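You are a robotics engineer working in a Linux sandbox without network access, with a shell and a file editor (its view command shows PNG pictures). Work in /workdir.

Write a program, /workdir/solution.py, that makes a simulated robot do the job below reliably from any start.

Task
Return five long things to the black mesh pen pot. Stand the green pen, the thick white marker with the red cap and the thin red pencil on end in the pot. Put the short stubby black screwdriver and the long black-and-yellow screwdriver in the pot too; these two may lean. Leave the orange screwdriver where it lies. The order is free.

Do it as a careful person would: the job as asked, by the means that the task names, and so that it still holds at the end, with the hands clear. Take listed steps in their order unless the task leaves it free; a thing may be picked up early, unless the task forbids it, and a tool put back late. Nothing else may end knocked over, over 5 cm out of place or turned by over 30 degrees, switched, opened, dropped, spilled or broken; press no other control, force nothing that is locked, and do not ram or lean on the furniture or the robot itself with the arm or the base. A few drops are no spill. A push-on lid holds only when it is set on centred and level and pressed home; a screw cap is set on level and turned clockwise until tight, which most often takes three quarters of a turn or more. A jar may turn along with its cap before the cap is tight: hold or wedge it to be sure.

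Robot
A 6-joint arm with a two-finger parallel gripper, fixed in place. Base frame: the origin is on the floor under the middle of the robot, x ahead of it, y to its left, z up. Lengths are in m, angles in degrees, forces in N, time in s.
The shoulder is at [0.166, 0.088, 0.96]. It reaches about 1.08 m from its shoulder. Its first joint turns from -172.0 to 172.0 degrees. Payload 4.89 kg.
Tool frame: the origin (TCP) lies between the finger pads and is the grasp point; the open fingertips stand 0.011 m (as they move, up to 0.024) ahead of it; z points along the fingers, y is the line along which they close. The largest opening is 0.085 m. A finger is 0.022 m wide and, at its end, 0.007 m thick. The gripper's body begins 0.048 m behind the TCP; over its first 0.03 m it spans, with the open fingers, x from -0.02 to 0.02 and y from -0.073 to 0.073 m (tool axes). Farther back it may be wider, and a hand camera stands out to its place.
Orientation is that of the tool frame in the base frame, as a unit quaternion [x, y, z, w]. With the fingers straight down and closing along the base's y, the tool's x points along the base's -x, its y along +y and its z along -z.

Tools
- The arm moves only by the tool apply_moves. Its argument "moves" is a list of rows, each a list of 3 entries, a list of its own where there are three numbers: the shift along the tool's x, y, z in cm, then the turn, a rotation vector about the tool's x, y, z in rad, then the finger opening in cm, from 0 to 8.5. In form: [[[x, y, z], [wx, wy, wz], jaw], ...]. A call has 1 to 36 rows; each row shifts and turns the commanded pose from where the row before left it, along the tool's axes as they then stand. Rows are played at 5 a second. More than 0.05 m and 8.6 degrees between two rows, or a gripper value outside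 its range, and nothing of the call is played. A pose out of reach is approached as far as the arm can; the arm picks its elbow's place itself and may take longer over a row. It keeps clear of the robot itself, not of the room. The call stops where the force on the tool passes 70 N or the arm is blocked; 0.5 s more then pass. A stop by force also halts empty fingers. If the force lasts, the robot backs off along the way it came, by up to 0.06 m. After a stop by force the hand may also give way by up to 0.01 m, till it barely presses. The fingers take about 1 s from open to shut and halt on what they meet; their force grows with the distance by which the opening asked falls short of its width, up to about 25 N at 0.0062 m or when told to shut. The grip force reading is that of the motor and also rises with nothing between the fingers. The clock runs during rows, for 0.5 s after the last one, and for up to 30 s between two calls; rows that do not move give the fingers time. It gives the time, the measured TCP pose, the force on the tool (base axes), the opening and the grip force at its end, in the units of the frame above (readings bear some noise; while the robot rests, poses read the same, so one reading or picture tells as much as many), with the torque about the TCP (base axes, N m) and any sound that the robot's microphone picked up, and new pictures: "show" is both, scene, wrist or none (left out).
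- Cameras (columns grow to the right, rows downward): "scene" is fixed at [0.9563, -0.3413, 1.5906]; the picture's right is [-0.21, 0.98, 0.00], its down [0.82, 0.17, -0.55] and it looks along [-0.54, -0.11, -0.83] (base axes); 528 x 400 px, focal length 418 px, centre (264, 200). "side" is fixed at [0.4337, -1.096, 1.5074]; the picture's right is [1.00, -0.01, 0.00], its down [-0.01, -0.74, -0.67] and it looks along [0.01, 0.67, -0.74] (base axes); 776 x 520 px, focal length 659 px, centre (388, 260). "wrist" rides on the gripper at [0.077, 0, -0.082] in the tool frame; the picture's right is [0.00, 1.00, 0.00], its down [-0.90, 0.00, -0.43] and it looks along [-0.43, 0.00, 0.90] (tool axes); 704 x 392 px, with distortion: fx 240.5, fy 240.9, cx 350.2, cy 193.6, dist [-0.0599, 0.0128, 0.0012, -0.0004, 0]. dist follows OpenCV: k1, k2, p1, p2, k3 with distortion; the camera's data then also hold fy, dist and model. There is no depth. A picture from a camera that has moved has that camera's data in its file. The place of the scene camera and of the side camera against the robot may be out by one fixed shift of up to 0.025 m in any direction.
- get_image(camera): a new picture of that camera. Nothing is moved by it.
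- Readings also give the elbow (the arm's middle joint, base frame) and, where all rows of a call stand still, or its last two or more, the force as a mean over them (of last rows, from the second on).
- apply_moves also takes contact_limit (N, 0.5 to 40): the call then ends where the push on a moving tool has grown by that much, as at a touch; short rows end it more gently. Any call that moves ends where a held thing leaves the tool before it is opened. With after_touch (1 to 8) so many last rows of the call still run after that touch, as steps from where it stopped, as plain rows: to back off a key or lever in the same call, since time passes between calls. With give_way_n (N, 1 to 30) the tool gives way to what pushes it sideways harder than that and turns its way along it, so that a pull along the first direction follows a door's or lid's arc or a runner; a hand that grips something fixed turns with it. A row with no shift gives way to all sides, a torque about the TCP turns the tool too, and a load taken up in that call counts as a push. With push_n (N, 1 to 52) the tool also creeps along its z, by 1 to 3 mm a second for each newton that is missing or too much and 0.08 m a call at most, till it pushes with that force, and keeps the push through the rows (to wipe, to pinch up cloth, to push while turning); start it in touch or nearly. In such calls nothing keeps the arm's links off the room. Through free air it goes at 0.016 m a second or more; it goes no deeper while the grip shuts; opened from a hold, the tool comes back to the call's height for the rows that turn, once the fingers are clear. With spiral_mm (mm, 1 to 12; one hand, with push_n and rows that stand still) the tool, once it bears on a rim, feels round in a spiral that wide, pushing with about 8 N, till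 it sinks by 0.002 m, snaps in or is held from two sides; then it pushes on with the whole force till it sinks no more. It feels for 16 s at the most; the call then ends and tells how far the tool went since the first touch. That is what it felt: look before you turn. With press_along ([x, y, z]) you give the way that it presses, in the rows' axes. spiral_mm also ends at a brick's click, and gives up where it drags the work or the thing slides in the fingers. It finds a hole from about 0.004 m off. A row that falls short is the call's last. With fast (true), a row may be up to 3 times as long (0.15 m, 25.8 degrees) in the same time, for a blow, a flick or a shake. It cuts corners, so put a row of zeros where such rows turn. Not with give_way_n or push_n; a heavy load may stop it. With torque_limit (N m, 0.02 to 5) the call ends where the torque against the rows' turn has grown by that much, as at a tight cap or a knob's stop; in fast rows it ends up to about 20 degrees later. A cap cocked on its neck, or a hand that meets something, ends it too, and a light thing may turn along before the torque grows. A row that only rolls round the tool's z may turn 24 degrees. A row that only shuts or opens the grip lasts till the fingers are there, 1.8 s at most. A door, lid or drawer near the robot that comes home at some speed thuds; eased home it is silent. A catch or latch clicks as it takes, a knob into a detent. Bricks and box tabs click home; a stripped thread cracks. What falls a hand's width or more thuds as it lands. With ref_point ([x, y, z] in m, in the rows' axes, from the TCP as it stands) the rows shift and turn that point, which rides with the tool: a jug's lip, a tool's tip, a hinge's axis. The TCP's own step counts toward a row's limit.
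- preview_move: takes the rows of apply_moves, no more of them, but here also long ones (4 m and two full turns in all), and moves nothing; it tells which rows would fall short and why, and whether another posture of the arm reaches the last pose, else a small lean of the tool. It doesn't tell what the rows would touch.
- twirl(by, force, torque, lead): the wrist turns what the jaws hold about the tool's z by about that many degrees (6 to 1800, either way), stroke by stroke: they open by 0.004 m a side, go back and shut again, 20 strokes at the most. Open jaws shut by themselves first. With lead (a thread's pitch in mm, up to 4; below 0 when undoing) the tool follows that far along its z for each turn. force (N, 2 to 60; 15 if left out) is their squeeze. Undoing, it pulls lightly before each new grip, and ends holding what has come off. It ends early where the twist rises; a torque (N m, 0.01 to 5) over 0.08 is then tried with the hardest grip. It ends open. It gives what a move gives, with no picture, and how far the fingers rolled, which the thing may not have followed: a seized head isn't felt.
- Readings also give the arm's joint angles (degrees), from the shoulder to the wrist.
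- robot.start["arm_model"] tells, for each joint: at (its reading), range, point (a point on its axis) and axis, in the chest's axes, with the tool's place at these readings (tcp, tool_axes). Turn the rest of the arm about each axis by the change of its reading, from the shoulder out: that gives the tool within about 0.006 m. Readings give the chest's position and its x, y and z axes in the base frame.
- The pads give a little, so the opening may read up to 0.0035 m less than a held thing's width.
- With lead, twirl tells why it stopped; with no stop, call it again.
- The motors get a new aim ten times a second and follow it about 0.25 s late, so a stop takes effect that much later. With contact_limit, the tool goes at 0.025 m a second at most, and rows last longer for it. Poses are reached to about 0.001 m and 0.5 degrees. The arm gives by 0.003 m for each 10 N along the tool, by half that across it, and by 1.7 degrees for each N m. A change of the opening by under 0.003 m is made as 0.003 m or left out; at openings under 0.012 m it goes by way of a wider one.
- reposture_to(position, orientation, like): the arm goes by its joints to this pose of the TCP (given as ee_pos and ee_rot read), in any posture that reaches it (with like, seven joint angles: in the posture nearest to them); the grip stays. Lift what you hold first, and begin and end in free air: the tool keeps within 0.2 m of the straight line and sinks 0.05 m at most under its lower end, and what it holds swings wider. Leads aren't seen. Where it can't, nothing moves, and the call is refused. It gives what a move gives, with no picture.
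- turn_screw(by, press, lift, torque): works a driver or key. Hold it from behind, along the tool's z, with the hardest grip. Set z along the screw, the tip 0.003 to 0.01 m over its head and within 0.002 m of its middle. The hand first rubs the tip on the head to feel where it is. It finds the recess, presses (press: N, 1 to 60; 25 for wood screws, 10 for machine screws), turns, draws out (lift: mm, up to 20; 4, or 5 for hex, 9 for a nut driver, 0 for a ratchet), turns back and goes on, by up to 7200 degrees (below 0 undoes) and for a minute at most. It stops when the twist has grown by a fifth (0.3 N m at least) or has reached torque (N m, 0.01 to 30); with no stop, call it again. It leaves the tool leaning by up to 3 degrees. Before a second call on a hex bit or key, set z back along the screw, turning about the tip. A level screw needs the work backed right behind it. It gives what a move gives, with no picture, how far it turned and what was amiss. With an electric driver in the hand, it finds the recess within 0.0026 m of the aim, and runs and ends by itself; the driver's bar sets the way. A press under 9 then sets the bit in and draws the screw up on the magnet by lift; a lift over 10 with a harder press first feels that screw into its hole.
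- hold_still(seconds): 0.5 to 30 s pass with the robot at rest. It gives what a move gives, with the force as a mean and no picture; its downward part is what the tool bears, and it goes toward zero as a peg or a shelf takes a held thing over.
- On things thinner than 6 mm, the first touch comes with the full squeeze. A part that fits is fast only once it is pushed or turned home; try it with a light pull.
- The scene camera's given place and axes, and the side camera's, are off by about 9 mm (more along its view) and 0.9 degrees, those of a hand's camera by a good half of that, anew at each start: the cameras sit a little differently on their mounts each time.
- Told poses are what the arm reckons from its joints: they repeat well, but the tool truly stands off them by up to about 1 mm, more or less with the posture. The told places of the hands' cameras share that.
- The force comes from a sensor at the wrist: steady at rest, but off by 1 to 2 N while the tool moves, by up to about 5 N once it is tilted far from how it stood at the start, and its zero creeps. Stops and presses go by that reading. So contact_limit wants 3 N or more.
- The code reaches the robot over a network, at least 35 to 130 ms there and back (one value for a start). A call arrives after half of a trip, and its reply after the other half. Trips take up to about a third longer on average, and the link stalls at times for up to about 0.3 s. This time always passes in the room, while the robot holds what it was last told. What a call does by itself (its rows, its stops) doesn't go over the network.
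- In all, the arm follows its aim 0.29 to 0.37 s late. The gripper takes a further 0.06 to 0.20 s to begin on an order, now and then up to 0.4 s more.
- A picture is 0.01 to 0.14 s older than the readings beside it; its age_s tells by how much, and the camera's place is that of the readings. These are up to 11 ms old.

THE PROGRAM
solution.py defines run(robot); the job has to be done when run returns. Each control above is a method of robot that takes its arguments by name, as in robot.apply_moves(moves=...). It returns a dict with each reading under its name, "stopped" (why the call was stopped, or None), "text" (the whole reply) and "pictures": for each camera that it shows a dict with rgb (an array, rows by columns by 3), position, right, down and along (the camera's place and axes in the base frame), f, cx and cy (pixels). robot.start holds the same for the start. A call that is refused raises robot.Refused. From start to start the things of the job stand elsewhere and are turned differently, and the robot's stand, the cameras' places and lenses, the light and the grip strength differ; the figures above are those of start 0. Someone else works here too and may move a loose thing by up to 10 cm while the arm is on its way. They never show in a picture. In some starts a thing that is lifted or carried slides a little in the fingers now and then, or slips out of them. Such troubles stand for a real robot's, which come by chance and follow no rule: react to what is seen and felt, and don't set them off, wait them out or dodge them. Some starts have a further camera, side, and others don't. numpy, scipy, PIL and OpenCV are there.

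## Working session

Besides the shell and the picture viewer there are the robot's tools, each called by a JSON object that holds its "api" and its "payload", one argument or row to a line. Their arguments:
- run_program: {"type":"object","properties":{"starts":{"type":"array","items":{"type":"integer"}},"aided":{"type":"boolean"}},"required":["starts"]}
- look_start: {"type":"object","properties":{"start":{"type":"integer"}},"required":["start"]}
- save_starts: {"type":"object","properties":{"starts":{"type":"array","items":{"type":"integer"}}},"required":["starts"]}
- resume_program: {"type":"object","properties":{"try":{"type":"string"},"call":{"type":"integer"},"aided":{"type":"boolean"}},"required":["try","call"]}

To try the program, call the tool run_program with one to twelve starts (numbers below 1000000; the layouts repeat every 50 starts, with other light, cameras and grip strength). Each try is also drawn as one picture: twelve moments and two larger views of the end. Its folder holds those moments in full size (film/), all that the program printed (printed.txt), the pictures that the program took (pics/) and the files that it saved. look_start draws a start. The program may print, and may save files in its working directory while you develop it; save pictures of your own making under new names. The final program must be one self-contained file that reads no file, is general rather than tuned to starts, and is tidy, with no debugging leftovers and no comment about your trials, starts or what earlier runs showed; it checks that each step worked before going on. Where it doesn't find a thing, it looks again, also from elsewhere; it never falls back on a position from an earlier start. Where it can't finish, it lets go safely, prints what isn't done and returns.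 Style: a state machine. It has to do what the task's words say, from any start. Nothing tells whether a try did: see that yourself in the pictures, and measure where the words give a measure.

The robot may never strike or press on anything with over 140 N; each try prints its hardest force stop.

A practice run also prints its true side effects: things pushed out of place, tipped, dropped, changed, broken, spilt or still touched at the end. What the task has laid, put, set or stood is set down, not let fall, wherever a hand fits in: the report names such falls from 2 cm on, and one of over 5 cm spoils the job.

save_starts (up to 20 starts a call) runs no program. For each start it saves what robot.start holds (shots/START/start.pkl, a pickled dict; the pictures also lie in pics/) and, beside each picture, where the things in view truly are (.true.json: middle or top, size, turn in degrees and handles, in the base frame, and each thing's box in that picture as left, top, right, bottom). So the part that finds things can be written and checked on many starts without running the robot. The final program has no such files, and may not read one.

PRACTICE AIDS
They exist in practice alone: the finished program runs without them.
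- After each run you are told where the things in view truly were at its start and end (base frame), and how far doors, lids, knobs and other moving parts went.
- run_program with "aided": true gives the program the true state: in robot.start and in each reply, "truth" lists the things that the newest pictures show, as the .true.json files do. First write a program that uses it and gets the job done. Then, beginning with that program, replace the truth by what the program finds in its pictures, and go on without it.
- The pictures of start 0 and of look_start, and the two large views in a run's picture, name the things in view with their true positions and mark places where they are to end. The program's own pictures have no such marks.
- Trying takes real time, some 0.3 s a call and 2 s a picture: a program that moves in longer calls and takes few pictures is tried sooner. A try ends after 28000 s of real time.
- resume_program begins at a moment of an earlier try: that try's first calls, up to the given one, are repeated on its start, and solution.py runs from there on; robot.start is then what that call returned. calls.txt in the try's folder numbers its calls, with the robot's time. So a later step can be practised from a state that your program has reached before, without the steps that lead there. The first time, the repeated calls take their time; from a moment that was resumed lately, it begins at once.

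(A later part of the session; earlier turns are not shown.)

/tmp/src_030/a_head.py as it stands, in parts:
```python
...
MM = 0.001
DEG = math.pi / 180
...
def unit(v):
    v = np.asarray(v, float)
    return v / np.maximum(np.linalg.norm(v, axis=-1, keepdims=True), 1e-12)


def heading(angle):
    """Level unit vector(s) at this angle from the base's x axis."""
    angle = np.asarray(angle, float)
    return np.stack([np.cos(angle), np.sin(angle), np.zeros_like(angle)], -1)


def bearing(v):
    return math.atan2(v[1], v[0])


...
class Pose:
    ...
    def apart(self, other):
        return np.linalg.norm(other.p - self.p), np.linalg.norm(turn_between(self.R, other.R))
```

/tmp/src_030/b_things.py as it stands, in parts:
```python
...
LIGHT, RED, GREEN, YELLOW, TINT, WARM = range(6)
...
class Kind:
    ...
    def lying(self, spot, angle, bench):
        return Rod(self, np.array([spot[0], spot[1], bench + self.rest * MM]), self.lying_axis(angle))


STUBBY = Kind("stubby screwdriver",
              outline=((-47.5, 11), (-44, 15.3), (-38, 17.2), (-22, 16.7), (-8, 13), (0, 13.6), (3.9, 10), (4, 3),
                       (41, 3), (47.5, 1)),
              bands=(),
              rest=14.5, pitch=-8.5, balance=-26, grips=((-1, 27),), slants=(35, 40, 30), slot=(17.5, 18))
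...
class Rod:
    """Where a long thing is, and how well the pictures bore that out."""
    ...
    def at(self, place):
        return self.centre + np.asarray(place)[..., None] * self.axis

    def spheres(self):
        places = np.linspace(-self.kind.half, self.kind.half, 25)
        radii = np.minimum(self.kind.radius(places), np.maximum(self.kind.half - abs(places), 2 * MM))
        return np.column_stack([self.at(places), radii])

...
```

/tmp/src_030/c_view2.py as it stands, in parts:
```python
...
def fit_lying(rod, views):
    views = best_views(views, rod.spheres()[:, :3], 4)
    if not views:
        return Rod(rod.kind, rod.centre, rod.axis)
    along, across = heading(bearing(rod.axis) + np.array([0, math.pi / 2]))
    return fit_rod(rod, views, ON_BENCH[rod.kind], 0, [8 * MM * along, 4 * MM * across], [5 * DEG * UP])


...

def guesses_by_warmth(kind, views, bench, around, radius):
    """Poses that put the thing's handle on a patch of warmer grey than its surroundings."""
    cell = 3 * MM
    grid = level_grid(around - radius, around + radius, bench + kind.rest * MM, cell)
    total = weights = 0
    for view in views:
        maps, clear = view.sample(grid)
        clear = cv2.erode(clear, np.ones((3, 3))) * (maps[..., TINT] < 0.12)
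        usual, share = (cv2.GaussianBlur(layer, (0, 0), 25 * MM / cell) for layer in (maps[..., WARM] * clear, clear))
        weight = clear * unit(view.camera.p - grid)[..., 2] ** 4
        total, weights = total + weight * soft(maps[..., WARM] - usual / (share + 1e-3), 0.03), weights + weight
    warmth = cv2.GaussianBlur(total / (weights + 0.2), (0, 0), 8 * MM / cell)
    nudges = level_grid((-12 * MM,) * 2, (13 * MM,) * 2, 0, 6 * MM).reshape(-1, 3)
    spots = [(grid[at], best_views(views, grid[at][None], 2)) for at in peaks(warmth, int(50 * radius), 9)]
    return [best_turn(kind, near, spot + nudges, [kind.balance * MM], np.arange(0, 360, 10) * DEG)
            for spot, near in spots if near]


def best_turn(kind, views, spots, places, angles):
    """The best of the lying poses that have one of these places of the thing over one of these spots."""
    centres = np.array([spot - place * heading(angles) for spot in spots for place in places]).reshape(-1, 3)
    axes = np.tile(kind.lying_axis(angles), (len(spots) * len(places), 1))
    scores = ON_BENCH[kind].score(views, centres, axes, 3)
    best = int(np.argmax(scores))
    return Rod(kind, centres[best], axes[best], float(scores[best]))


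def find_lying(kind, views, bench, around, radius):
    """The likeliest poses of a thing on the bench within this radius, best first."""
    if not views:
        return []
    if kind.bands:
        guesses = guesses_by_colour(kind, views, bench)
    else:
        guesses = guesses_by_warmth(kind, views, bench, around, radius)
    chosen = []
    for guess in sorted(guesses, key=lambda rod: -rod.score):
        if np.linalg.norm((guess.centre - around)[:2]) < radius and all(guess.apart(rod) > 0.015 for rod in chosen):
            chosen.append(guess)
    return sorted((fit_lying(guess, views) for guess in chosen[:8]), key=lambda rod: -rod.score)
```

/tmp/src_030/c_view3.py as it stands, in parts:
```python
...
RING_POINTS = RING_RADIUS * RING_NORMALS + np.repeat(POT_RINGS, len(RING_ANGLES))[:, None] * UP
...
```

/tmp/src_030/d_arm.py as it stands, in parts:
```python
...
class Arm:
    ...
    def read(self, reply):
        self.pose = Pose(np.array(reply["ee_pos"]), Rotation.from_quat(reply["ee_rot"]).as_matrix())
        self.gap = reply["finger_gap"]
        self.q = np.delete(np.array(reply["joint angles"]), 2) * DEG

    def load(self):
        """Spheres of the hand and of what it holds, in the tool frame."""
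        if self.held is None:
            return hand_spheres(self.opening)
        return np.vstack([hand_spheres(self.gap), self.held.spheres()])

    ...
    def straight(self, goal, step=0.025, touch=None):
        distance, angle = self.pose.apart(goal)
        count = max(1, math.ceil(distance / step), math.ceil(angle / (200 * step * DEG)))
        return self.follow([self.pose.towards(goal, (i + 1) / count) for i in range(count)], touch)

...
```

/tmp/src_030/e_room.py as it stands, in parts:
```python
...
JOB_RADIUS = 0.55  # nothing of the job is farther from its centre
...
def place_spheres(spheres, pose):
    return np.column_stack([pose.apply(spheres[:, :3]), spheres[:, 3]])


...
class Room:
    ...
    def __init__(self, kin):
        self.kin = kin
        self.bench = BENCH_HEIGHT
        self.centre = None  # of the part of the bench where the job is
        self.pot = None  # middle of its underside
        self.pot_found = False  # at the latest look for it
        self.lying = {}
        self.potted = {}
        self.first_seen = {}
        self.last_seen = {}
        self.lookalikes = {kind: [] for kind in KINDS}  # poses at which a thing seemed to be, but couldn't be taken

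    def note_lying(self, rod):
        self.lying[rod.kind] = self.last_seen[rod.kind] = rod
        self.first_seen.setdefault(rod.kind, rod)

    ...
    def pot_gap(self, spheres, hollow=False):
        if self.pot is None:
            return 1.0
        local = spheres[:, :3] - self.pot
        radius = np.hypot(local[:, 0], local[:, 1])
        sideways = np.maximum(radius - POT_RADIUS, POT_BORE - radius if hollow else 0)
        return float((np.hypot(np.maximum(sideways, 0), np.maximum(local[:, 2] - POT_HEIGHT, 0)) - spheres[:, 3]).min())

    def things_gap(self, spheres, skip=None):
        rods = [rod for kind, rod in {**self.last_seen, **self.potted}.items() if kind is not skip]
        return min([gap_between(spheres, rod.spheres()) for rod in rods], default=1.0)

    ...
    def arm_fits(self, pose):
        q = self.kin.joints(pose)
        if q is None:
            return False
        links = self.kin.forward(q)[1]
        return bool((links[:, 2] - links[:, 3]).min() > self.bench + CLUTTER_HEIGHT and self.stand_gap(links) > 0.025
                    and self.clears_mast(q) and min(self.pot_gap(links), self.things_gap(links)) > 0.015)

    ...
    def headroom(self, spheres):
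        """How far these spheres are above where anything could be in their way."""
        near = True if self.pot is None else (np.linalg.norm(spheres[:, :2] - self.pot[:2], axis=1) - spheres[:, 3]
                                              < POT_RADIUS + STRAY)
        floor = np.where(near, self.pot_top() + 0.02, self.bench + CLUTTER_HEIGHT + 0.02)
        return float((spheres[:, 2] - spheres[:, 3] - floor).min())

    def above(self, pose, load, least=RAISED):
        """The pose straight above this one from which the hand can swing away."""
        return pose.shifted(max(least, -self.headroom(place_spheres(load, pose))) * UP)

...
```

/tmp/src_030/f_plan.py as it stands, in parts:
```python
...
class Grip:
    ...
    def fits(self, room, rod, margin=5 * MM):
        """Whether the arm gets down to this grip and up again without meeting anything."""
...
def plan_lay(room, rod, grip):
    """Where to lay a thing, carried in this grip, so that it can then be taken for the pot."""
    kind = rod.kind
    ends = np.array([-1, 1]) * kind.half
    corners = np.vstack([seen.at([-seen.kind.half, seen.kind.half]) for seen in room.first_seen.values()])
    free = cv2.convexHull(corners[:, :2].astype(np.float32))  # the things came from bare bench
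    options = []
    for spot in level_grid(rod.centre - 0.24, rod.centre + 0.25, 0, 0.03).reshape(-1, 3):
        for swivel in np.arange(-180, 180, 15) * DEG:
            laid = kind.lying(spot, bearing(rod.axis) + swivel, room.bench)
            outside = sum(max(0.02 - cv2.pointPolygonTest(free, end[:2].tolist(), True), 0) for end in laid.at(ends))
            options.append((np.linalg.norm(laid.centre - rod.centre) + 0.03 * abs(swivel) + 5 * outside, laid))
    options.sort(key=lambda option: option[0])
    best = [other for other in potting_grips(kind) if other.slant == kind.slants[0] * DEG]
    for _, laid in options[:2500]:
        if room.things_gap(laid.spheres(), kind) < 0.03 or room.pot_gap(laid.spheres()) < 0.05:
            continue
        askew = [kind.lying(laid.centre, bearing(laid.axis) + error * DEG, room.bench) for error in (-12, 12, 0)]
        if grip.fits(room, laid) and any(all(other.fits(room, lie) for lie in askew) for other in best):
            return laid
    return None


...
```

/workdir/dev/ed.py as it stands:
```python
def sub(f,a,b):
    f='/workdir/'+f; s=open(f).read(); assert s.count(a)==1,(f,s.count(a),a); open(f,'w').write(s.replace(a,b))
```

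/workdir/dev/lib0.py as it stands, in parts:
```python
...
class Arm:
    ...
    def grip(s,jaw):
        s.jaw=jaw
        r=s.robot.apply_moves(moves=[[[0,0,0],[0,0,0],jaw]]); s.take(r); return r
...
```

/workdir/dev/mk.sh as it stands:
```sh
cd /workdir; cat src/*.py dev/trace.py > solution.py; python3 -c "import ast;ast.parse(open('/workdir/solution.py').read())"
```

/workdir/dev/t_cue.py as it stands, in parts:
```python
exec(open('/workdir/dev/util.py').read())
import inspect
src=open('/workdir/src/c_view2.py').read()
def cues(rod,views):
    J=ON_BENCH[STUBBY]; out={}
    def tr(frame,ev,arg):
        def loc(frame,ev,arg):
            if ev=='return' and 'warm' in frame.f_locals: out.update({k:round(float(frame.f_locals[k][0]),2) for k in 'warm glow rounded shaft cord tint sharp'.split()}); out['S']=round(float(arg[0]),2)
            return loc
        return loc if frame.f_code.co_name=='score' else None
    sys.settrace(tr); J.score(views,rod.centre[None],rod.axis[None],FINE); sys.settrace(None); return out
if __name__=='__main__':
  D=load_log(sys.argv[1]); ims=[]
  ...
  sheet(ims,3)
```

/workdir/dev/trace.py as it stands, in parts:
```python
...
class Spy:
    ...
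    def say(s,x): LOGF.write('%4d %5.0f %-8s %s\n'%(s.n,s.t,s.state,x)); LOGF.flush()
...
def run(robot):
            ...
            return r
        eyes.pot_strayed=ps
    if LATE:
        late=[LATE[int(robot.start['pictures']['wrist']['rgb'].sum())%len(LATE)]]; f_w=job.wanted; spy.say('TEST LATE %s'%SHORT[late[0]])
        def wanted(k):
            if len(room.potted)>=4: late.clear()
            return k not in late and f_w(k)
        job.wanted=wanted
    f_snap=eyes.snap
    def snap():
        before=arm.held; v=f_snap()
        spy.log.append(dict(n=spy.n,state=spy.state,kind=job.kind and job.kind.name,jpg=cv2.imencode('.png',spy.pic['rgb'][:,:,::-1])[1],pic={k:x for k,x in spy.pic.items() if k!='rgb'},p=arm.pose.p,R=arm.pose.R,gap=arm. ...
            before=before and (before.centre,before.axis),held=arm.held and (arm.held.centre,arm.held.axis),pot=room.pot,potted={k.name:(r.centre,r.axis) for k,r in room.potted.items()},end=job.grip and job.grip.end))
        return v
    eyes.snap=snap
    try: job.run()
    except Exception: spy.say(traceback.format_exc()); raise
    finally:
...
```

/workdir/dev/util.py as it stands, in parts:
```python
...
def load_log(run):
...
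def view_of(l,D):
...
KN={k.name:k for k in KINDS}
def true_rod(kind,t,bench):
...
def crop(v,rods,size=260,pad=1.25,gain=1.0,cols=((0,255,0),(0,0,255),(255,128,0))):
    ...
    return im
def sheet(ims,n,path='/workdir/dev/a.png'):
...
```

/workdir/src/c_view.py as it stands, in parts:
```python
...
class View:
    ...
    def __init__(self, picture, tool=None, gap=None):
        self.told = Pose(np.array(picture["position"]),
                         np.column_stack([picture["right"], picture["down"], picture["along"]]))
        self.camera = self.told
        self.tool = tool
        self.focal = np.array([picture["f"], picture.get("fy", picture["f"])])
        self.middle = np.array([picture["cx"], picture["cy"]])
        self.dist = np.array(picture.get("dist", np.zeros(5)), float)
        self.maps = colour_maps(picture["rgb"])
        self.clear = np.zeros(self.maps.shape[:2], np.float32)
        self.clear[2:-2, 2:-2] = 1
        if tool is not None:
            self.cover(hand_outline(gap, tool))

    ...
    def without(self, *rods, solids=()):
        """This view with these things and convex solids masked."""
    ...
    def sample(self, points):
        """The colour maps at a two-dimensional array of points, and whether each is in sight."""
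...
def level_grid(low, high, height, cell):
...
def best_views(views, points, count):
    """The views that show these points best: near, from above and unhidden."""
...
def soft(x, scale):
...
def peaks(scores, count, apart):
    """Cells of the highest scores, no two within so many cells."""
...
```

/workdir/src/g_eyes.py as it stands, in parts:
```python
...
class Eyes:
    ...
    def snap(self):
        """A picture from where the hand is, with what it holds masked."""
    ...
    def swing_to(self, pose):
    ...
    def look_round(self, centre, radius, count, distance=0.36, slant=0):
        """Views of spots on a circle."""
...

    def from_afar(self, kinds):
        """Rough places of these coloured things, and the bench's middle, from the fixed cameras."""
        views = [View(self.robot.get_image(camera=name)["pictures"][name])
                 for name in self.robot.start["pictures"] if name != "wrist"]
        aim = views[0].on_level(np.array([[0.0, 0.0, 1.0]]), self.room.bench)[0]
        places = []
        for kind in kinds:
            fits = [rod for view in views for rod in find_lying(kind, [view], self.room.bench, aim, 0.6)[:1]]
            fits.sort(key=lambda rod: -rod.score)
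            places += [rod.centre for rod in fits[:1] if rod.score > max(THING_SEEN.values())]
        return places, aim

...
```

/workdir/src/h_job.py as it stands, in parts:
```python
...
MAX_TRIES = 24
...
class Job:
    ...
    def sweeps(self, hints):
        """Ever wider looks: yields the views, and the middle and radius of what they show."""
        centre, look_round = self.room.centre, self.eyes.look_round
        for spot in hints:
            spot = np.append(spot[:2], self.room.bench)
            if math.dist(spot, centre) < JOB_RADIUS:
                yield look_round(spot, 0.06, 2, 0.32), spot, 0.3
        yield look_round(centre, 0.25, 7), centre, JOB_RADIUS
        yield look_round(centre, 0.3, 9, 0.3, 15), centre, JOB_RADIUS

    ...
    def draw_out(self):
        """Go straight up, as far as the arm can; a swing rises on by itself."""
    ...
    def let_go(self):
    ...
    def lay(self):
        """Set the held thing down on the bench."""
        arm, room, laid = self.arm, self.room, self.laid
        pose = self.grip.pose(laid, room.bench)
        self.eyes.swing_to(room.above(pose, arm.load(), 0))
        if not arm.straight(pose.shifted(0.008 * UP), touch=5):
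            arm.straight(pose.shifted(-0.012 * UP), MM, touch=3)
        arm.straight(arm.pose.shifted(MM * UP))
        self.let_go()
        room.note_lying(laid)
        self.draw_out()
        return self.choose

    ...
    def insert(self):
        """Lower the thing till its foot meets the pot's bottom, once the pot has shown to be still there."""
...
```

```bash
cd /workdir && cat > dev/t_123.py <<'E'
exec(open('/workdir/dev/util.py').read())
exec(open('/workdir/dev/t_cue.py').read().split("if __name__")[0].split('\n',1)[1])
D=load_log('031_start123'); kind=STUBBY; bench=D['bench']
for lo,hi in((69,73),(74,87),(88,105),(116,119),(120,133),(134,151)):
    L=[l for l in D['log'] if lo<=l['n']<=hi]; V=[view_of(l,D) for l in L]
    r=kind.lying([0.573,-0.801],77*DEG,bench)
    V=[v.without(solids=[L[0]['pot']+RING_POINTS]) for v in V]
    f=fit_lying(r,V); c=find_lying(kind,V,bench,np.array([.5,-.5,bench]),0.55); g=guesses_by_warmth(kind,V,bench,np.array([.5,-.5,bench]),0.55)
    print(lo,'true %.2f'%f.score,cues(f,best_views(V,f.spheres()[:,:3],4)) if f.score else '',[(round(x.score,2),round(x.apart(r)*1000)) for x in c[:4]],'nearest guess %.0f'%min(1000*x.apart(r) for x in g))
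E
python3 dev/t_123.py; sed -n 50,75p runs/031_start123/trace.txt | grep stub | cut -c1-100
```

```text
69 true 0.44 {'warm': 0.2, 'glow': 0.05, 'rounded': 0.85, 'shaft': 0.59, 'cord': 0.01, 'tint': 0.01, 'sharp': 0.21, 'S': 0.44} [(0.42, 3), (0.39, 206), (0.38, 482), (0.34, 459)] nearest guess 5
74 true 0.45 {'warm': 0.19, 'glow': 0.04, 'rounded': 0.8, 'shaft': 0.44, 'cord': 0.03, 'tint': 0.0, 'sharp': 0.4, 'S': 0.45} [(0.38, 328), (0.36, 656), (0.34, 244), (0.34, 579)] nearest guess 109
88 true 0.49 {'warm': 0.22, 'glow': 0.05, 'rounded': 0.82, 'shaft': 0.45, 'cord': 0.01, 'tint': 0.0, 'sharp': 0.44, 'S': 0.49} [(0.49, 720), (0.48, 777), (0.44, 747), (0.44, 713)] nearest guess 134
116 true 0.00  [(0.43, 722), (0.41, 595), (0.41, 504), (0.4, 786)] nearest guess 357
120 true 0.47 {'warm': 0.22, 'glow': 0.04, 'rounded': 0.84, 'shaft': 0.43, 'cord': 0.02, 'tint': 0.0, 'sharp': 0.41, 'S': 0.47} [(0.38, 660), (0.35, 495), (0.34, 578), (0.33, 243)] nearest guess 134
134 true 0.49 {'warm': 0.25, 'glow': 0.05, 'rounded': 0.84, 'shaft': 0.44, 'cord': 0.02, 'tint': 0.0, 'sharp': 0.42, 'S': 0.49} [(0.47, 777), (0.44, 533), (0.44, 704), (0.4, 572)] nearest guess 151
 119   271 search   locate stub NO [0.43, 0.4, 0.33]
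 133   303 search   locate stub NO [0.39, 0.35, 0.35]
 151   346 search   locate stub NO [0.5, 0.48, 0.44]
 153   362 search   locate stub NO [0.31, 0.27]
 155   364 search   locate stub NO [0.33]
 157   368 search   locate stub NO [0.36, 0.34]
 159   373 search   locate stub NO [0.31]
 161   376 search   locate stub NO [0.32]
 163   382 search   locate stub NO [0.3]
```

```bash
cd /workdir && python3 - <<'E'
import sys; sys.path.insert(0,'dev')
from ed import sub
s=open('src/c_view2.py').read()
a=s.index('def guesses_by_warmth'); b=s.index('def best_turn')
s=s[:a]+'''def warmth_in(view, grid):
    maps, clear = view.sample(grid)
    return maps[..., WARM], clear * (maps[..., TINT] < 0.12)


def change_in(view, grid):
    (now, clear), (then, was_clear) = view.sample(grid), view.earlier.sample(grid)
    return (now - then)[..., LIGHT], clear * was_clear


def odd_spots(views, grid, measure, rate, count):
    """The spots of a level grid at which a measure stands out most from its surroundings."""
    cell = grid[0, 1, 0] - grid[0, 0, 0]
    total = weights = 0
    for view in views:
        values, clear = measure(view, grid)
        clear = cv2.erode(clear, np.ones((3, 3)))
        usual, share = (cv2.GaussianBlur(layer, (0, 0), 25 * MM / cell) for layer in (values * clear, clear))
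        weight = clear * unit(view.camera.p - grid)[..., 2] ** 4
        total, weights = total + weight * rate(values - usual / (share + 1e-3)), weights + weight
    return [grid[at] for at in peaks(cv2.GaussianBlur(total / (weights + 0.2), (0, 0), 8 * MM / cell), count, 9)]


def guesses_by_contrast(kind, views, bench, around, radius):
    """Poses that put the thing's handle on a patch of warmer grey than the rest, or on one that has changed."""
    grid = level_grid(around - radius, around + radius, bench + kind.rest * MM, 3 * MM)
    spots = odd_spots(views, grid, warmth_in, lambda x: soft(x, 0.03), int(50 * radius))
    retaken = [view for view in views if view.earlier]
    if retaken:
        spots += odd_spots(retaken, grid, change_in, lambda x: soft(x, 0.2) ** 2, int(20 * radius))
    shifts = level_grid((-12 * MM,) * 2, (13 * MM,) * 2, 0, 6 * MM).reshape(-1, 3)
    return [best_turn(kind, near, spot + shifts, [kind.balance * MM], np.arange(0, 360, 10) * DEG)
            for spot in spots for near in [best_views(views, spot[None], 2)] if near]


'''+s[b:]
s=s.replace("guesses = guesses_by_warmth(","guesses = guesses_by_contrast(")
open('src/c_view2.py','w').write(s)
sub('src/c_view.py','''        self.tool = tool
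''','''        self.tool = tool
        self.earlier = None  # an older view from the same place
''')
sub('src/g_eyes.py','''    def from_afar(self''','''    def look_again(self):
        """The first views taken anew, as far as there still is room for the hand."""
        room, views = self.room, []
        for first in self.first_views:
            if room.arm_fits(first.tool) and room.headroom(place_spheres(self.arm.load(), first.tool)) >= 0:
                with contextlib.suppress(FellShort):
                    self.swing_to(first.tool)
                views.append(self.snap())
                views[-1].earlier = first.without(*room.first_seen.values())
        return views

    def from_afar(self''')
sub('src/h_job.py','''        yield look_round(centre, 0.25, 7), centre, JOB_RADIUS
''','''        yield self.eyes.look_again(), centre, JOB_RADIUS
''')
sub('dev/trace.py','''    f_snap=eyes.snap
''','''    if PLANT:
        rs=np.random.default_rng(int(robot.start['pictures']['wrist']['rgb'].sum())%1000); left=[PLANT[1]]; f_c=job.carry; pk=PLANT[0]
        job.wanted=lambda k:k is pk and left[0]>=0 and job.tries[k]<MAX_TRIES
        def carry():
            left[0]-=1
            if left[0]<0: job.laid=room.first_seen[pk]; return job.lay
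            for _ in range(300):
                spot=room.pot+rs.uniform(.08,.24)*heading(bearing(room.pot-arm.kin.base)+rs.uniform(-2,2)); lie=pk.lying(spot,rs.uniform(0,7),room.bench+.03)
                if job.grip.fits(room,lie,.02) and room.pot_gap(lie.spheres())>.01: break
            pose=job.grip.pose(lie,room.bench+.03); spy.state='plant'; spy.say('TEST PLANT %s'%spot[:2].round(3))
            eyes.swing_to(room.above(pose,arm.load(),0)); arm.straight(pose,touch=4); job.let_go(); job.draw_out(); job.tries[pk]=1
            room.last_seen[pk]=pk.lying(spot+.12*unit(room.centre-spot),0,room.bench); return job.choose
        job.carry=carry
    f_snap=eyes.snap
''')
sub('dev/trace.py','DROPS=0\n','DROPS=0\nPLANT=(STUBBY,4)\n')
sub('dev/trace.py','spy.log.append(dict(n=spy.n,','spy.log.append(dict(first={k.name:(r.centre,r.axis) for k,r in room.first_seen.items()},centre=room.centre,n=spy.n,')
E
sh dev/mk.sh; python3 dev/lint.py; sed -i 's/guesses_by_warmth/guesses_by_contrast/' dev/t_123.py; python3 dev/t_123.py | cut -c1-20,120-220 | head -3
```

```text
unused ['__init__']
1804 lines
69 true 0.44 {'warm': 0.44} [(0.42, 3), (0.39, 206), (0.38, 482), (0.34, 459)] nearest guess 5
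74 true 0.45 {'warm'0.45} [(0.37, 138), (0.36, 656), (0.34, 244), (0.33, 495)] nearest guess 135
88 true 0.49 {'warm': 0.49} [(0.49, 720), (0.48, 777), (0.44, 747), (0.44, 713)] nearest guess 8
```

{"api": "run_program", "payload": {
  "starts": [123,127,128,129],
  "aided": true
}}

```text
start 123: the program ran to its end; ended at 535 s after 260 calls; force stops 0; side effects: none; picture: runs/032_start123/film.png
truly, at the start (base frame, m): pen middle [0.774, -0.324, 0.755], turned 51.0 degrees; pen pot middle [0.409, -0.761, 0.799], turned 71.0 degrees; marker pen middle [0.62, -0.343, 0.759], turned -2.0 degrees; pencil middle [0.398, -0.394, 0.754], turned -44.0 degrees; stubby screwdriver middle [0.428, -0.597, 0.766], turned -23.0 degrees; flat screwdriver middle [0.286, -0.606, 0.765], turned 76.0 degrees
truly, at the end (base frame, m): pen middle [0.774, -0.324, 0.755], turned 51.0 degrees; pen pot middle [0.409, -0.761, 0.799], turned 71.0 degrees; marker pen middle [0.62, -0.343, 0.759], turned -2.0 degrees; pencil middle [0.398, -0.394, 0.754], turned -44.0 degrees; stubby screwdriver middle [0.436, -0.6, 0.766], turned 21.0 degrees; flat screwdriver middle [0.286, -0.606, 0.765], turned 76.0 degrees; memory card middle [0.648, -0.678, 0.751], turned -140.0 degrees; blue backup stick middle [0.587, -0.775, 0.754], turned -70.0 degrees; memory card middle [0.654, -0.728, 0.751], turned 162.0 degrees; orange rescue stick middle [0.577, -0.822, 0.754], turned -105.0 degrees; spare drive middle [0.65, -0.788, 0.751], turned -156.0 degrees; brass spacer middle [0.643, -0.847, 0.753], turned -75.0 degrees; brass spacer middle [0.665, -0.832, 0.753], turned -20.0 degrees; brass spacer middle [0.628, -0.875, 0.753], turned -118.0 degrees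; brass spacer middle [0.662, -0.862, 0.753], turned -160.0 degrees; white data plug at the switch middle [0.515, -0.926, 0.765], turned -180.0 degrees
truly, parts that move: right Ctrl key slides from 0 (shut) to 2 (open) mm: -0 at the start, -0 to -0 on the way, -0 at the end; Alt Gr key slides from 0 (shut) to 2 (open) mm: -0 at the start, -0 to -0 on the way, -0 at the end; right Shift key slides from 0 (shut) to 2 (open) mm: -0 at the start, -0 to -0 on the way, -0 at the end; Slash key slides from 0 (shut) to 2 (open) mm: -0 at the start, -0 to -0 on the way, -0 at the end; full stop key slides from 0 (shut) to 2 (open) mm: -0 at the start, -0 to -0 on the way, -0 at the end; Comma key slides from 0 (shut) to 2 (open) mm: -0 at the start, -0 to -0 on the way, -0 at the end; space bar slides from 0 (shut) to 2 (open) mm: -0 at the start, -0 to -0 on the way, -0 at the end; down arrow key slides from 0 (shut) to 2 (open) mm: -0 at the start, -0 to -0 on the way, -0 at the end
take: the fingers met something beside the stubby screwdriver
take: the fingers met something beside the stubby screwdriver
take: the fingers met something beside the stubby screwdriver
take: the fingers met something beside the stubby screwdriver
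take: stopped in row 3: the held thing left the tool; the commanded pose is now the measured one
take: the fingers met something beside the stubby screwdriver
take: the fingers met something beside the stubby screwdriver
lay: a pose is out of reach
lay: a pose is out of reach
lay: a pose is out of reach
lay: a pose is out of reach
lay: a pose is out of reach
lay: a pose is out of reach
lay: a pose is out of reach
lay: a pose is out of reach
lay: a pose is out of reach
lay: a pose is out of reach
lay: a pose is out of reach
lay: a pose is out of reach
lay: a pose is out of reach
lay: a pose is out of reach
lay: a pose is out of reach
lay: a pose is out of reach
lay: a pose is out of reach
lay: a pose is out of reach
lay: a pose is out of reach
lay: a pose is out of reach
lay: a pose is out of reach
lay: a pose is out of reach
lay: a pose is out of reach
Not done: the stubby screwdriver is not in the pot.
Not done: the marker is not in the pot.
Not done: the pen is not in the pot.
Not done: the pencil is not in the pot.
Not done: the long screwdriver is not in the pot.

start 127: the program ran to its end; ended at 377 s after 169 calls; force stops 0; side effects: none; picture: runs/032_start127/film.png
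truly, at the start (base frame, m): pen middle [0.55, -0.395, 0.755], turned 85.0 degrees; pen pot middle [0.501, -0.697, 0.799], turned -80.0 degrees; marker pen middle [0.797, -0.442, 0.759], turned 166.0 degrees; pencil middle [0.469, -0.464, 0.754], turned -121.0 degrees; stubby screwdriver middle [0.253, -0.386, 0.766], turned 31.0 degrees; flat screwdriver middle [0.335, -0.706, 0.765], turned -44.0 degrees
truly, at the end (base frame, m): pen middle [0.55, -0.395, 0.755], turned 85.0 degrees; pen pot middle [0.501, -0.697, 0.799], turned -80.0 degrees; marker pen middle [0.797, -0.442, 0.759], turned 166.0 degrees; pencil middle [0.469, -0.464, 0.754], turned -121.0 degrees; stubby screwdriver middle [0.255, -0.386, 0.766], turned 32.0 degrees; flat screwdriver middle [0.335, -0.706, 0.765], turned -44.0 degrees; parts scale tare button middle [0.085, -0.634, 0.769], slid to -0.0 (shut 0.0, open 0.002); parts scale middle [0.14, -0.72, 0.759], turned 180.0 degrees
truly, parts that move: down arrow key slides from 0 (shut) to 2 (open) mm: -0 at the start, -0 to -0 on the way, -0 at the end; right arrow key slides from 0 (shut) to 2 (open) mm: -0 at the start, -0 to -0 on the way, -0 at the end; left arrow key slides from 0 (shut) to 2 (open) mm: -0 at the start, -0 to -0 on the way, -0 at the end; up arrow key slides from 0 (shut) to 2 (open) mm: -0 at the start, -0 to -0 on the way, -0 at the end; right Ctrl key slides from 0 (shut) to 2 (open) mm: -0 at the start, -0 to -0 on the way, -0 at the end; Alt Gr key slides from 0 (shut) to 2 (open) mm: -0 at the start, -0 to -0 on the way, -0 at the end; right Shift key slides from 0 (shut) to 2 (open) mm: -0 at the start, -0 to -0 on the way, -0 at the end; Slash key slides from 0 (shut) to 2 (open) mm: -0 at the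 start, -0 to -0 on the way, -0 at the end
take: the fingers met something beside the stubby screwdriver
take: the fingers met something beside the stubby screwdriver
take: stopped in row 5: the held thing left the tool; the commanded pose is now the measured one
Not done: the stubby screwdriver is not in the pot.
Not done: the marker is not in the pot.
Not done: the pen is not in the pot.
Not done: the pencil is not in the pot.
Not done: the long screwdriver is not in the pot.

start 128: the program ran to its end; ended at 287 s after 134 calls; force stops 0; side effects: none; picture: runs/032_start128/film.png
truly, at the start (base frame, m): pen middle [0.886, -0.416, 0.755], turned -80.0 degrees; pen pot middle [0.44, -0.832, 0.799], turned -80.0 degrees; marker pen middle [0.581, -0.58, 0.759], turned 75.0 degrees; pencil middle [0.473, -0.354, 0.754], turned -49.0 degrees; stubby screwdriver middle [0.299, -0.476, 0.766], turned 37.0 degrees; flat screwdriver middle [0.3, -0.585, 0.765], turned -180.0 degrees
truly, at the end (base frame, m): pen middle [0.886, -0.416, 0.755], turned -80.0 degrees; pen pot middle [0.44, -0.832, 0.799], turned -80.0 degrees; marker pen middle [0.581, -0.58, 0.759], turned 75.0 degrees; pencil middle [0.473, -0.354, 0.754], turned -49.0 degrees; stubby screwdriver middle [0.3, -0.471, 0.764], turned 42.0 degrees; flat screwdriver middle [0.3, -0.585, 0.765], turned -180.0 degrees; parts scale tare button middle [0.085, -0.634, 0.769], slid to -0.0 (shut 0.0, open 0.002); parts scale middle [0.14, -0.72, 0.759], turned 180.0 degrees; memory card middle [0.648, -0.678, 0.751], turned -140.0 degrees; blue backup stick middle [0.587, -0.775, 0.754], turned -70.0 degrees; memory card middle [0.654, -0.728, 0.751], turned 162.0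 degrees
truly, parts that move: Alt Gr key slides from 0 (shut) to 2 (open) mm: -0 at the start, -0 to -0 on the way, -0 at the end; left arrow key slides from 0 (shut) to 2 (open) mm: -0 at the start, -0 to -0 on the way, -0 at the end; right Ctrl key slides from 0 (shut) to 2 (open) mm: -0 at the start, -0 to -0 on the way, -0 at the end; down arrow key slides from 0 (shut) to 2 (open) mm: -0 at the start, -0 to -0 on the way, -0 at the end; space bar slides from 0 (shut) to 2 (open) mm: -0 at the start, -0 to -0 on the way, -0 at the end; right arrow key slides from 0 (shut) to 2 (open) mm: -0 at the start, -0 to -0 on the way, -0 at the end; up arrow key slides from 0 (shut) to 2 (open) mm: -0 at the start, -0 to -0 on the way, -0 at the end; Comma key slides from 0 (shut) to 2 (open) mm: -0 at the start, -0 to -0 on the way, -0 at the end
carry: stopped in row 26: the held thing left the tool; the commanded pose is now the measured one
lay: stopped in row 9: the held thing left the tool; the commanded pose is now the measured one
Not done: the stubby screwdriver is not in the pot.
Not done: the marker is not in the pot.
Not done: the pen is not in the pot.
Not done: the pencil is not in the pot.
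Not done: the long screwdriver is not in the pot.

start 129: the program ran to its end; ended at 878 s after 360 calls; force stops 0; side effects: none; picture: runs/032_start129/film.png
truly, at the start (base frame, m): pen middle [0.345, 0.809, 0.755], turned -116.0 degrees; pen pot middle [0.674, 0.48, 0.799], turned -60.0 degrees; marker pen middle [0.286, 0.666, 0.759], turned -7.0 degrees; pencil middle [0.436, 0.32, 0.754], turned 99.0 degrees; stubby screwdriver middle [0.433, 0.181, 0.766], turned 159.0 degrees; flat screwdriver middle [0.64, 0.329, 0.765], turned -144.0 degrees
truly, at the end (base frame, m): pen middle [0.345, 0.809, 0.755], turned -116.0 degrees; pen pot middle [0.674, 0.48, 0.799], turned -60.0 degrees; marker pen middle [0.286, 0.666, 0.759], turned -7.0 degrees; pencil middle [0.436, 0.32, 0.754], turned 99.0 degrees; stubby screwdriver middle [0.495, 0.275, 0.759], turned 107.0 degrees; flat screwdriver middle [0.64, 0.329, 0.765], turned -144.0 degrees; parts scale tare button middle [0.584, 0.085, 0.769], slid to -0.0 (shut 0.0, open 0.002); parts scale middle [0.67, 0.14, 0.759], turned -90.0 degrees; memory card middle [0.628, 0.648, 0.751], turned -50.0 degrees; blue backup stick middle [0.725, 0.587, 0.754], turned 20.0 degrees; pliers middle [0.852, 0.201, 0.758], turned -102.0 degrees; nut middle [0.598, -0.048, 0.768], turned -90.0 degrees; orange rescue stick middle [0.772, 0.577, 0.754], turned -15.0 degrees; memory card middle [0.678, 0.654, 0.751], turned -108.0 degrees; cross screwdriver middle [0.886, 0.335, 0.765], turned 11.0 degrees; steel parts dish middle [0.61, -0.07, 0.771], turned -90.0 degrees
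truly, parts that move: left arrow key slides from 0 (shut) to 2 (open) mm: -0 at the start, -0 to -0 on the way, -0 at the end; down arrow key slides from 0 (shut) to 2 (open) mm: -0 at the start, -0 to -0 on the way, -0 at the end; right Ctrl key slides from 0 (shut) to 2 (open) mm: -0 at the start, -0 to -0 on the way, -0 at the end; Alt Gr key slides from 0 (shut) to 2 (open) mm: -0 at the start, -0 to -0 on the way, -0 at the end; right arrow key slides from 0 (shut) to 2 (open) mm: -0 at the start, -0 to -0 on the way, -0 at the end; up arrow key slides from 0 (shut) to 2 (open) mm: -0 at the start, -0 to -0 on the way, -0 at the end; space bar slides from 0 (shut) to 2 (open) mm: -0 at the start, -0 to -0 on the way, -0 at the end; full stop key slides from 0 (shut) to 2 (open) mm: -0 at the start, -0 to -0 on the way, -0 at the end
lay: the arm fell short of where it was sent
lay: the arm fell short of where it was sent
lay: the arm fell short of where it was sent
lay: the arm fell short of where it was sent
lay: the arm fell short of where it was sent
lay: the arm fell short of where it was sent
lay: the arm fell short of where it was sent
lay: the arm fell short of where it was sent
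lay: the arm fell short of where it was sent
lay: the arm fell short of where it was sent
lay: the arm fell short of where it was sent
lay: the arm fell short of where it was sent
lay: the arm fell short of where it was sent
lay: the arm fell short of where it was sent
lay: the arm fell short of where it was sent
lay: the arm fell short of where it was sent
lay: the arm fell short of where it was sent
lay: the arm fell short of where it was sent
lay: the arm fell short of where it was sent
lay: the arm fell short of where it was sent
lay: the arm fell short of where it was sent
lay: the arm fell short of where it was sent
lay: the arm fell short of where it was sent
lay: the arm fell short of where it was sent
lay: the arm fell short of where it was sent
lay: the arm fell short of where it was sent
lay: the arm fell short of where it was sent
lay: the arm fell short of where it was sent
lay: the arm fell short of where it was sent
lay: the arm fell short of where it was sent
Not done: the stubby screwdriver is not in the pot.
Not done: the marker is not in the pot.
Not done: the pen is not in the pot.
Not done: the pencil is not in the pot.
Not done: the long screwdriver is not in the pot.
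```

```bash
cd /workdir && for s in 123 127 128 129; do echo == $s; grep "PLANT\|search.*stub\|TROUBLE\|take .*touch\|approach stub" runs/032_start$s/trace.txt | grep -v "lay .*TROUBLE" | sed -e 's/Trouble(//' -e 's/locate stub//' -e 's/; the commanded.*//' -e 's/ F \[.*//' -e 's/the fingers met.*/MET/' | cut -c1-5,12-75 | tr -s ' ' | paste -sd'|' ; done
```

```text
== 123
 26 approach stub end 1 slant 90 potting 0 -> take| 44 approach stub end -1 slant 35 potting 1 -> take| 46 take touch dz -1.8| 49 plant TEST PLANT [ 0.255 -0.783]| 58 search 0.73 [ 0.244 -0.783] err 3 3 -7 yaw 2| 64 approach stub end -1 slant 35 potting 1 -> take| 65 take touch dz 16.1| 65 take TROUBLE stub 'MET| 72 approach stub end -1 slant 35 potting 1 -> take| 73 take touch dz 16.0| 73 take TROUBLE stub 'MET| 80 approach stub end 1 slant 90 potting 0 -> take| 82 take touch dz -4.3| 98 approach stub end -1 slant 35 potting 1 -> take| 100 take touch dz -1.9| 103 plant TEST PLANT [ 0.217 -0.828]| 112 search 0.74 [ 0.223 -0.836] err 2 7 -18 yaw 9| 118 approach stub end -1 slant 35 potting 1 -> take| 119 take touch dz 16.0| 119 take TROUBLE stub 'MET| 126 approach stub end -1 slant 35 potting 1 -> take| 127 take touch dz 16.0| 127 take TROUBLE stub 'MET| 134 approach stub end 1 slant 90 potting 0 -> take| 136 take touch dz -4.5| 139 take TROUBLE stub 'stopped in row 3: the held thing left the| 145 search 0.54 [ 0.204 -0.844] err 3 5 -7 yaw 3| 151 approach stub end -1 slant 35 potting 1 -> take| 152 take touch dz 15.8| 152 take TROUBLE stub 'MET| 159 approach stub end -1 slant 35 potting 1 -> take| 160 take touch dz 16.0| 160 take TROUBLE stub 'MET| 167 approach stub end 1 slant 90 potting 0 -> take| 168 take touch dz 7.2| 183 approach stub end -1 slant 35 potting 1 -> take| 185 take touch dz -2.0| 188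 plant TEST PLANT [ 0.294 -0.861]| 197 search 0.60 [ 0.282 -0.844] err -0 1 -1 yaw -1| 203 approach stub end -1 slant 35 potting 1 -> take| 205 take touch dz -1.7| 208 plant TEST PLANT [ 0.536 -0.75 ]| 218 search 0.52 [ 0.547 -0.733] err -2 3 -1 yaw 4| 224 approach stub end -1 slant 40 potting 1 -> take| 226 take touch dz -1.8
== 127
 26 approach stub end -1 slant 35 potting 1 -> take| 28 take touch dz -2.4| 31 plant TEST PLANT [ 0.671 -0.574]| 40 search 0.68 [ 0.684 -0.561] err -0 1 -1 yaw -2| 46 approach stub end -1 slant 35 potting 1 -> take| 48 take touch dz 0.1| 51 plant TEST PLANT [ 0.286 -0.759]| 60 search 0.66 [ 0.266 -0.767] err 5 0 0 yaw 1| 66 approach stub end -1 slant 35 potting 1 -> take| 67 take touch dz 7.7| 67 take TROUBLE stub 'MET| 74 approach stub end -1 slant 35 potting 1 -> take| 75 take touch dz 7.8| 75 take TROUBLE stub 'MET| 82 approach stub end 1 slant 90 potting 0 -> take| 84 take touch dz -5.1| 100 approach stub end -1 slant 35 potting 1 -> take| 102 take touch dz -2.1| 105 plant TEST PLANT [ 0.684 -0.55 ]| 114 search 0.68 [ 0.672 -0.553] err 2 1 -0 yaw 0| 120 approach stub end -1 slant 35 potting 1 -> take| 122 take touch dz -2.3| 125 plant TEST PLANT [ 0.588 -0.6 ]| 134 search 0.68 [ 0.602 -0.59 ] err 0 1 -1 yaw 0| 140 approach stub end -1 slant 35 potting 1 -> take| 142 take touch dz -2.5| 145 take TROUBLE stub 'stopped in row 5: the held thing left the| 151 search 0.71 [ 0.614 -0.577] err -0 1 -1 yaw 1| 157 approach stub end -1 slant 35 potting 1 -> take| 159 take touch dz -2.4
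== 128
 26 approach stub end -1 slant 35 potting 1 -> take| 28 take touch dz -1.9| 31 plant TEST PLANT [ 0.282 -0.894]| 38 search 0.72 [ 0.269 -0.807] err -1 3 -1 yaw 2| 44 approach stub end 1 slant 90 potting 0 -> take| 46 take touch dz -4.2| 56 search 0.71 [ 0.373 -0.688] err 5 -3 2 yaw -5| 62 approach stub end -1 slant 35 potting 1 -> take| 64 take touch dz -1.7| 67 plant TEST PLANT [ 0.578 -0.727]| 76 search 0.67 [ 0.591 -0.715] err 4 -2 2 yaw -7| 82 approach stub end -1 slant 35 potting 1 -> take| 84 take touch dz -1.8| 87 plant TEST PLANT [ 0.52 -0.74]| 96 search 0.75 [ 0.533 -0.725] err 3 -4 2 yaw -7| 102 approach stub end -1 slant 35 potting 1 -> take| 104 take touch dz -1.9| 107 plant TEST PLANT [ 0.603 -0.679]| 116 search 0.75 [ 0.622 -0.662] err 3 -3 2 yaw -7| 122 approach stub end -1 slant 35 potting 1 -> take| 124 take touch dz -1.8
== 129
 26 approach stub end 1 slant 90 potting 0 -> take| 28 take touch dz -3.9| 44 approach stub end -1 slant 35 potting 1 -> take| 46 take touch dz -1.2| 49 plant TEST PLANT [0.533 0.59 ]| 58 search 0.52 [0.518 0.595] err -0 -0 -2 yaw 3| 64 approach stub end -1 slant 35 potting 1 -> take| 66 take touch dz -1.3| 69 plant TEST PLANT [0.509 0.642]| 79 search 0.55 [0.509 0.617] err -0 1 -2 yaw 3| 85 approach stub end -1 slant 35 potting 1 -> take| 87 take touch dz -1.6| 90 plant TEST PLANT [0.767 0.395]| 99 search NO [0.46, 0.41, 0.39]| 117 search NO [0.38, 0.36, 0.36]| 133 search NO [0.43, 0.41, 0.33]| 135 search 0.52 [0.778 0.384] err 1 2 -1 yaw 4| 141 approach stub end 1 slant 90 potting 0 -> take| 143 take touch dz -3.7| 159 approach stub end -1 slant 35 potting 1 -> take| 161 take touch dz -1.4| 164 plant TEST PLANT [0.824 0.476]| 173 search 0.57 [0.799 0.441] err 1 1 6 yaw 1| 179 approach stub end 1 slant 90 potting 0 -> take|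 181 take touch dz -4.0| 197 approach stub end -1 slant 35 potting 1 -> take| 199 take touch dz -1.5
```

```bash
cd /workdir && cat > dev/t_chg.py <<'E'
exec(open('/workdir/dev/util.py').read())
D=load_log(sys.argv[1]); lo,hi=int(sys.argv[2]),int(sys.argv[3]); bench=D['bench']; kind=STUBBY
F=[view_of(l,D) for l in D['log'] if l['state']=='survey']; L=[l for l in D['log'] if lo<=l['n']<=hi]; V=[]
for l in L:
    v=view_of(l,D).without(solids=[l['pot']+RING_POINTS]); f=min(F,key=lambda f:f.tool.apart(v.tool)[0])
    print(np.round(np.array(f.tool.apart(v.tool))*[1000,57.3],1),end=' ')
    v.earlier=f.without(*[Rod(KN[k],*r) for k,r in l['first'].items()]); V.append(v)
t=[l['truth']['stubby screwdriver'] for l in L if 'stubby screwdriver' in l['truth']][-1]; r=true_rod(kind,t,bench); c=L[0]['centre']
grid=level_grid(c-.55,c+.55,bench+kind.rest*MM,3*MM)
S=odd_spots(V,grid,change_in,lambda x:soft(x,.2)**2,11); print('\n',[round(1000*math.dist(s,r.at(-.026))) for s in S],'true fit %.2f'%fit_lying(r,V).score)
print([(round(x.score,2),round(x.apart(r)*1000)) for x in find_lying(kind,V,bench,c,.55)])
v=best_views(V,r.spheres()[:,:3],1)[0]; sheet([crop(v.earlier,[r],300,2.5,1.2,(None,)),crop(v,[r],300,2.5,1.2,(None,))],2)
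E
python3 dev/t_chg.py 032_start129 100 117
python3 - <<'E'
import sys; sys.path.insert(0,'/workdir/dev')
from ed import sub
sub('src/f_plan.py','''        if room.things_gap(laid.spheres(), kind) < 0.03 or room.pot_gap(laid.spheres()) < 0.05:
            continue
''','''        if (room.things_gap(laid.spheres(), kind) < 0.03 or room.pot_gap(laid.spheres()) < 0.05
                or any(laid.apart(failed) < 0.05 for failed in room.unreached)):
            continue
''')
sub('src/e_room.py','''couldn't be taken
''','''couldn't be taken
        self.unreached = []  # poses at which the held thing couldn't be laid
''')
sub('src/h_job.py','''        pose = self.grip.pose(laid, room.bench)
        self.eyes.swing_to(room.above(pose, arm.load(), 0))
''','''        pose = self.grip.pose(laid, room.bench)
        room.unreached.append(laid)
        self.eyes.swing_to(room.above(pose, arm.load(), 0))
''')
sub('src/h_job.py','''        self.let_go()
        room.note_lying(laid)
''','''        self.let_go()
        room.unreached.clear()
        room.note_lying(laid)
''')
E
```

```text
[0.9 0.2] [1.1 0.2] [0.6 0.2] [0.9 0.1] [0.3 0.5] [1.3 0.4] [1.5 0.4] [0.7 0.3] [0.9 0.4] 
 [96, 69, 24, 121, 110, 102, 28, 6, 82, 73, 129] true fit 0.43
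[(0.38, 334), (0.36, 8), (0.36, 334), (0.34, 109), (0.26, 150), (0.25, 198), (0.23, 356), (0.21, 174)]
```

View /workdir/dev/a.png

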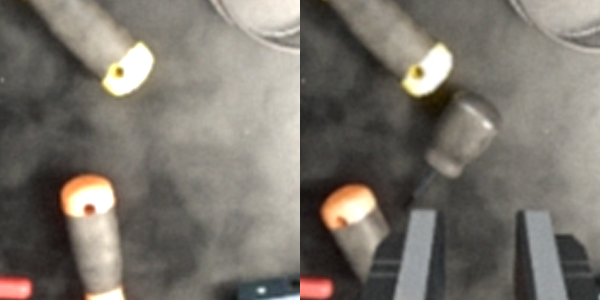

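```bash
cd /workdir && sed -i 's/^PLANT=.*/PLANT=None/' dev/trace.py && sh dev/mk.sh && python3 dev/lint.py && tail -7 dev/trace.py | cut -c1-60 && rm -rf /tmp/src_033 && cp -r src /tmp/src_033
```

```text
unused ['__init__']
1808 lines
        if SAVE: pickle.dump(dict(log=spy.log,mount=eyes.mou
SAVE=True
CHEAT=False
DROPS=0
PLANT=None
LATE=[]
STATES=[n for n in 'survey choose search_pot search search_i
```

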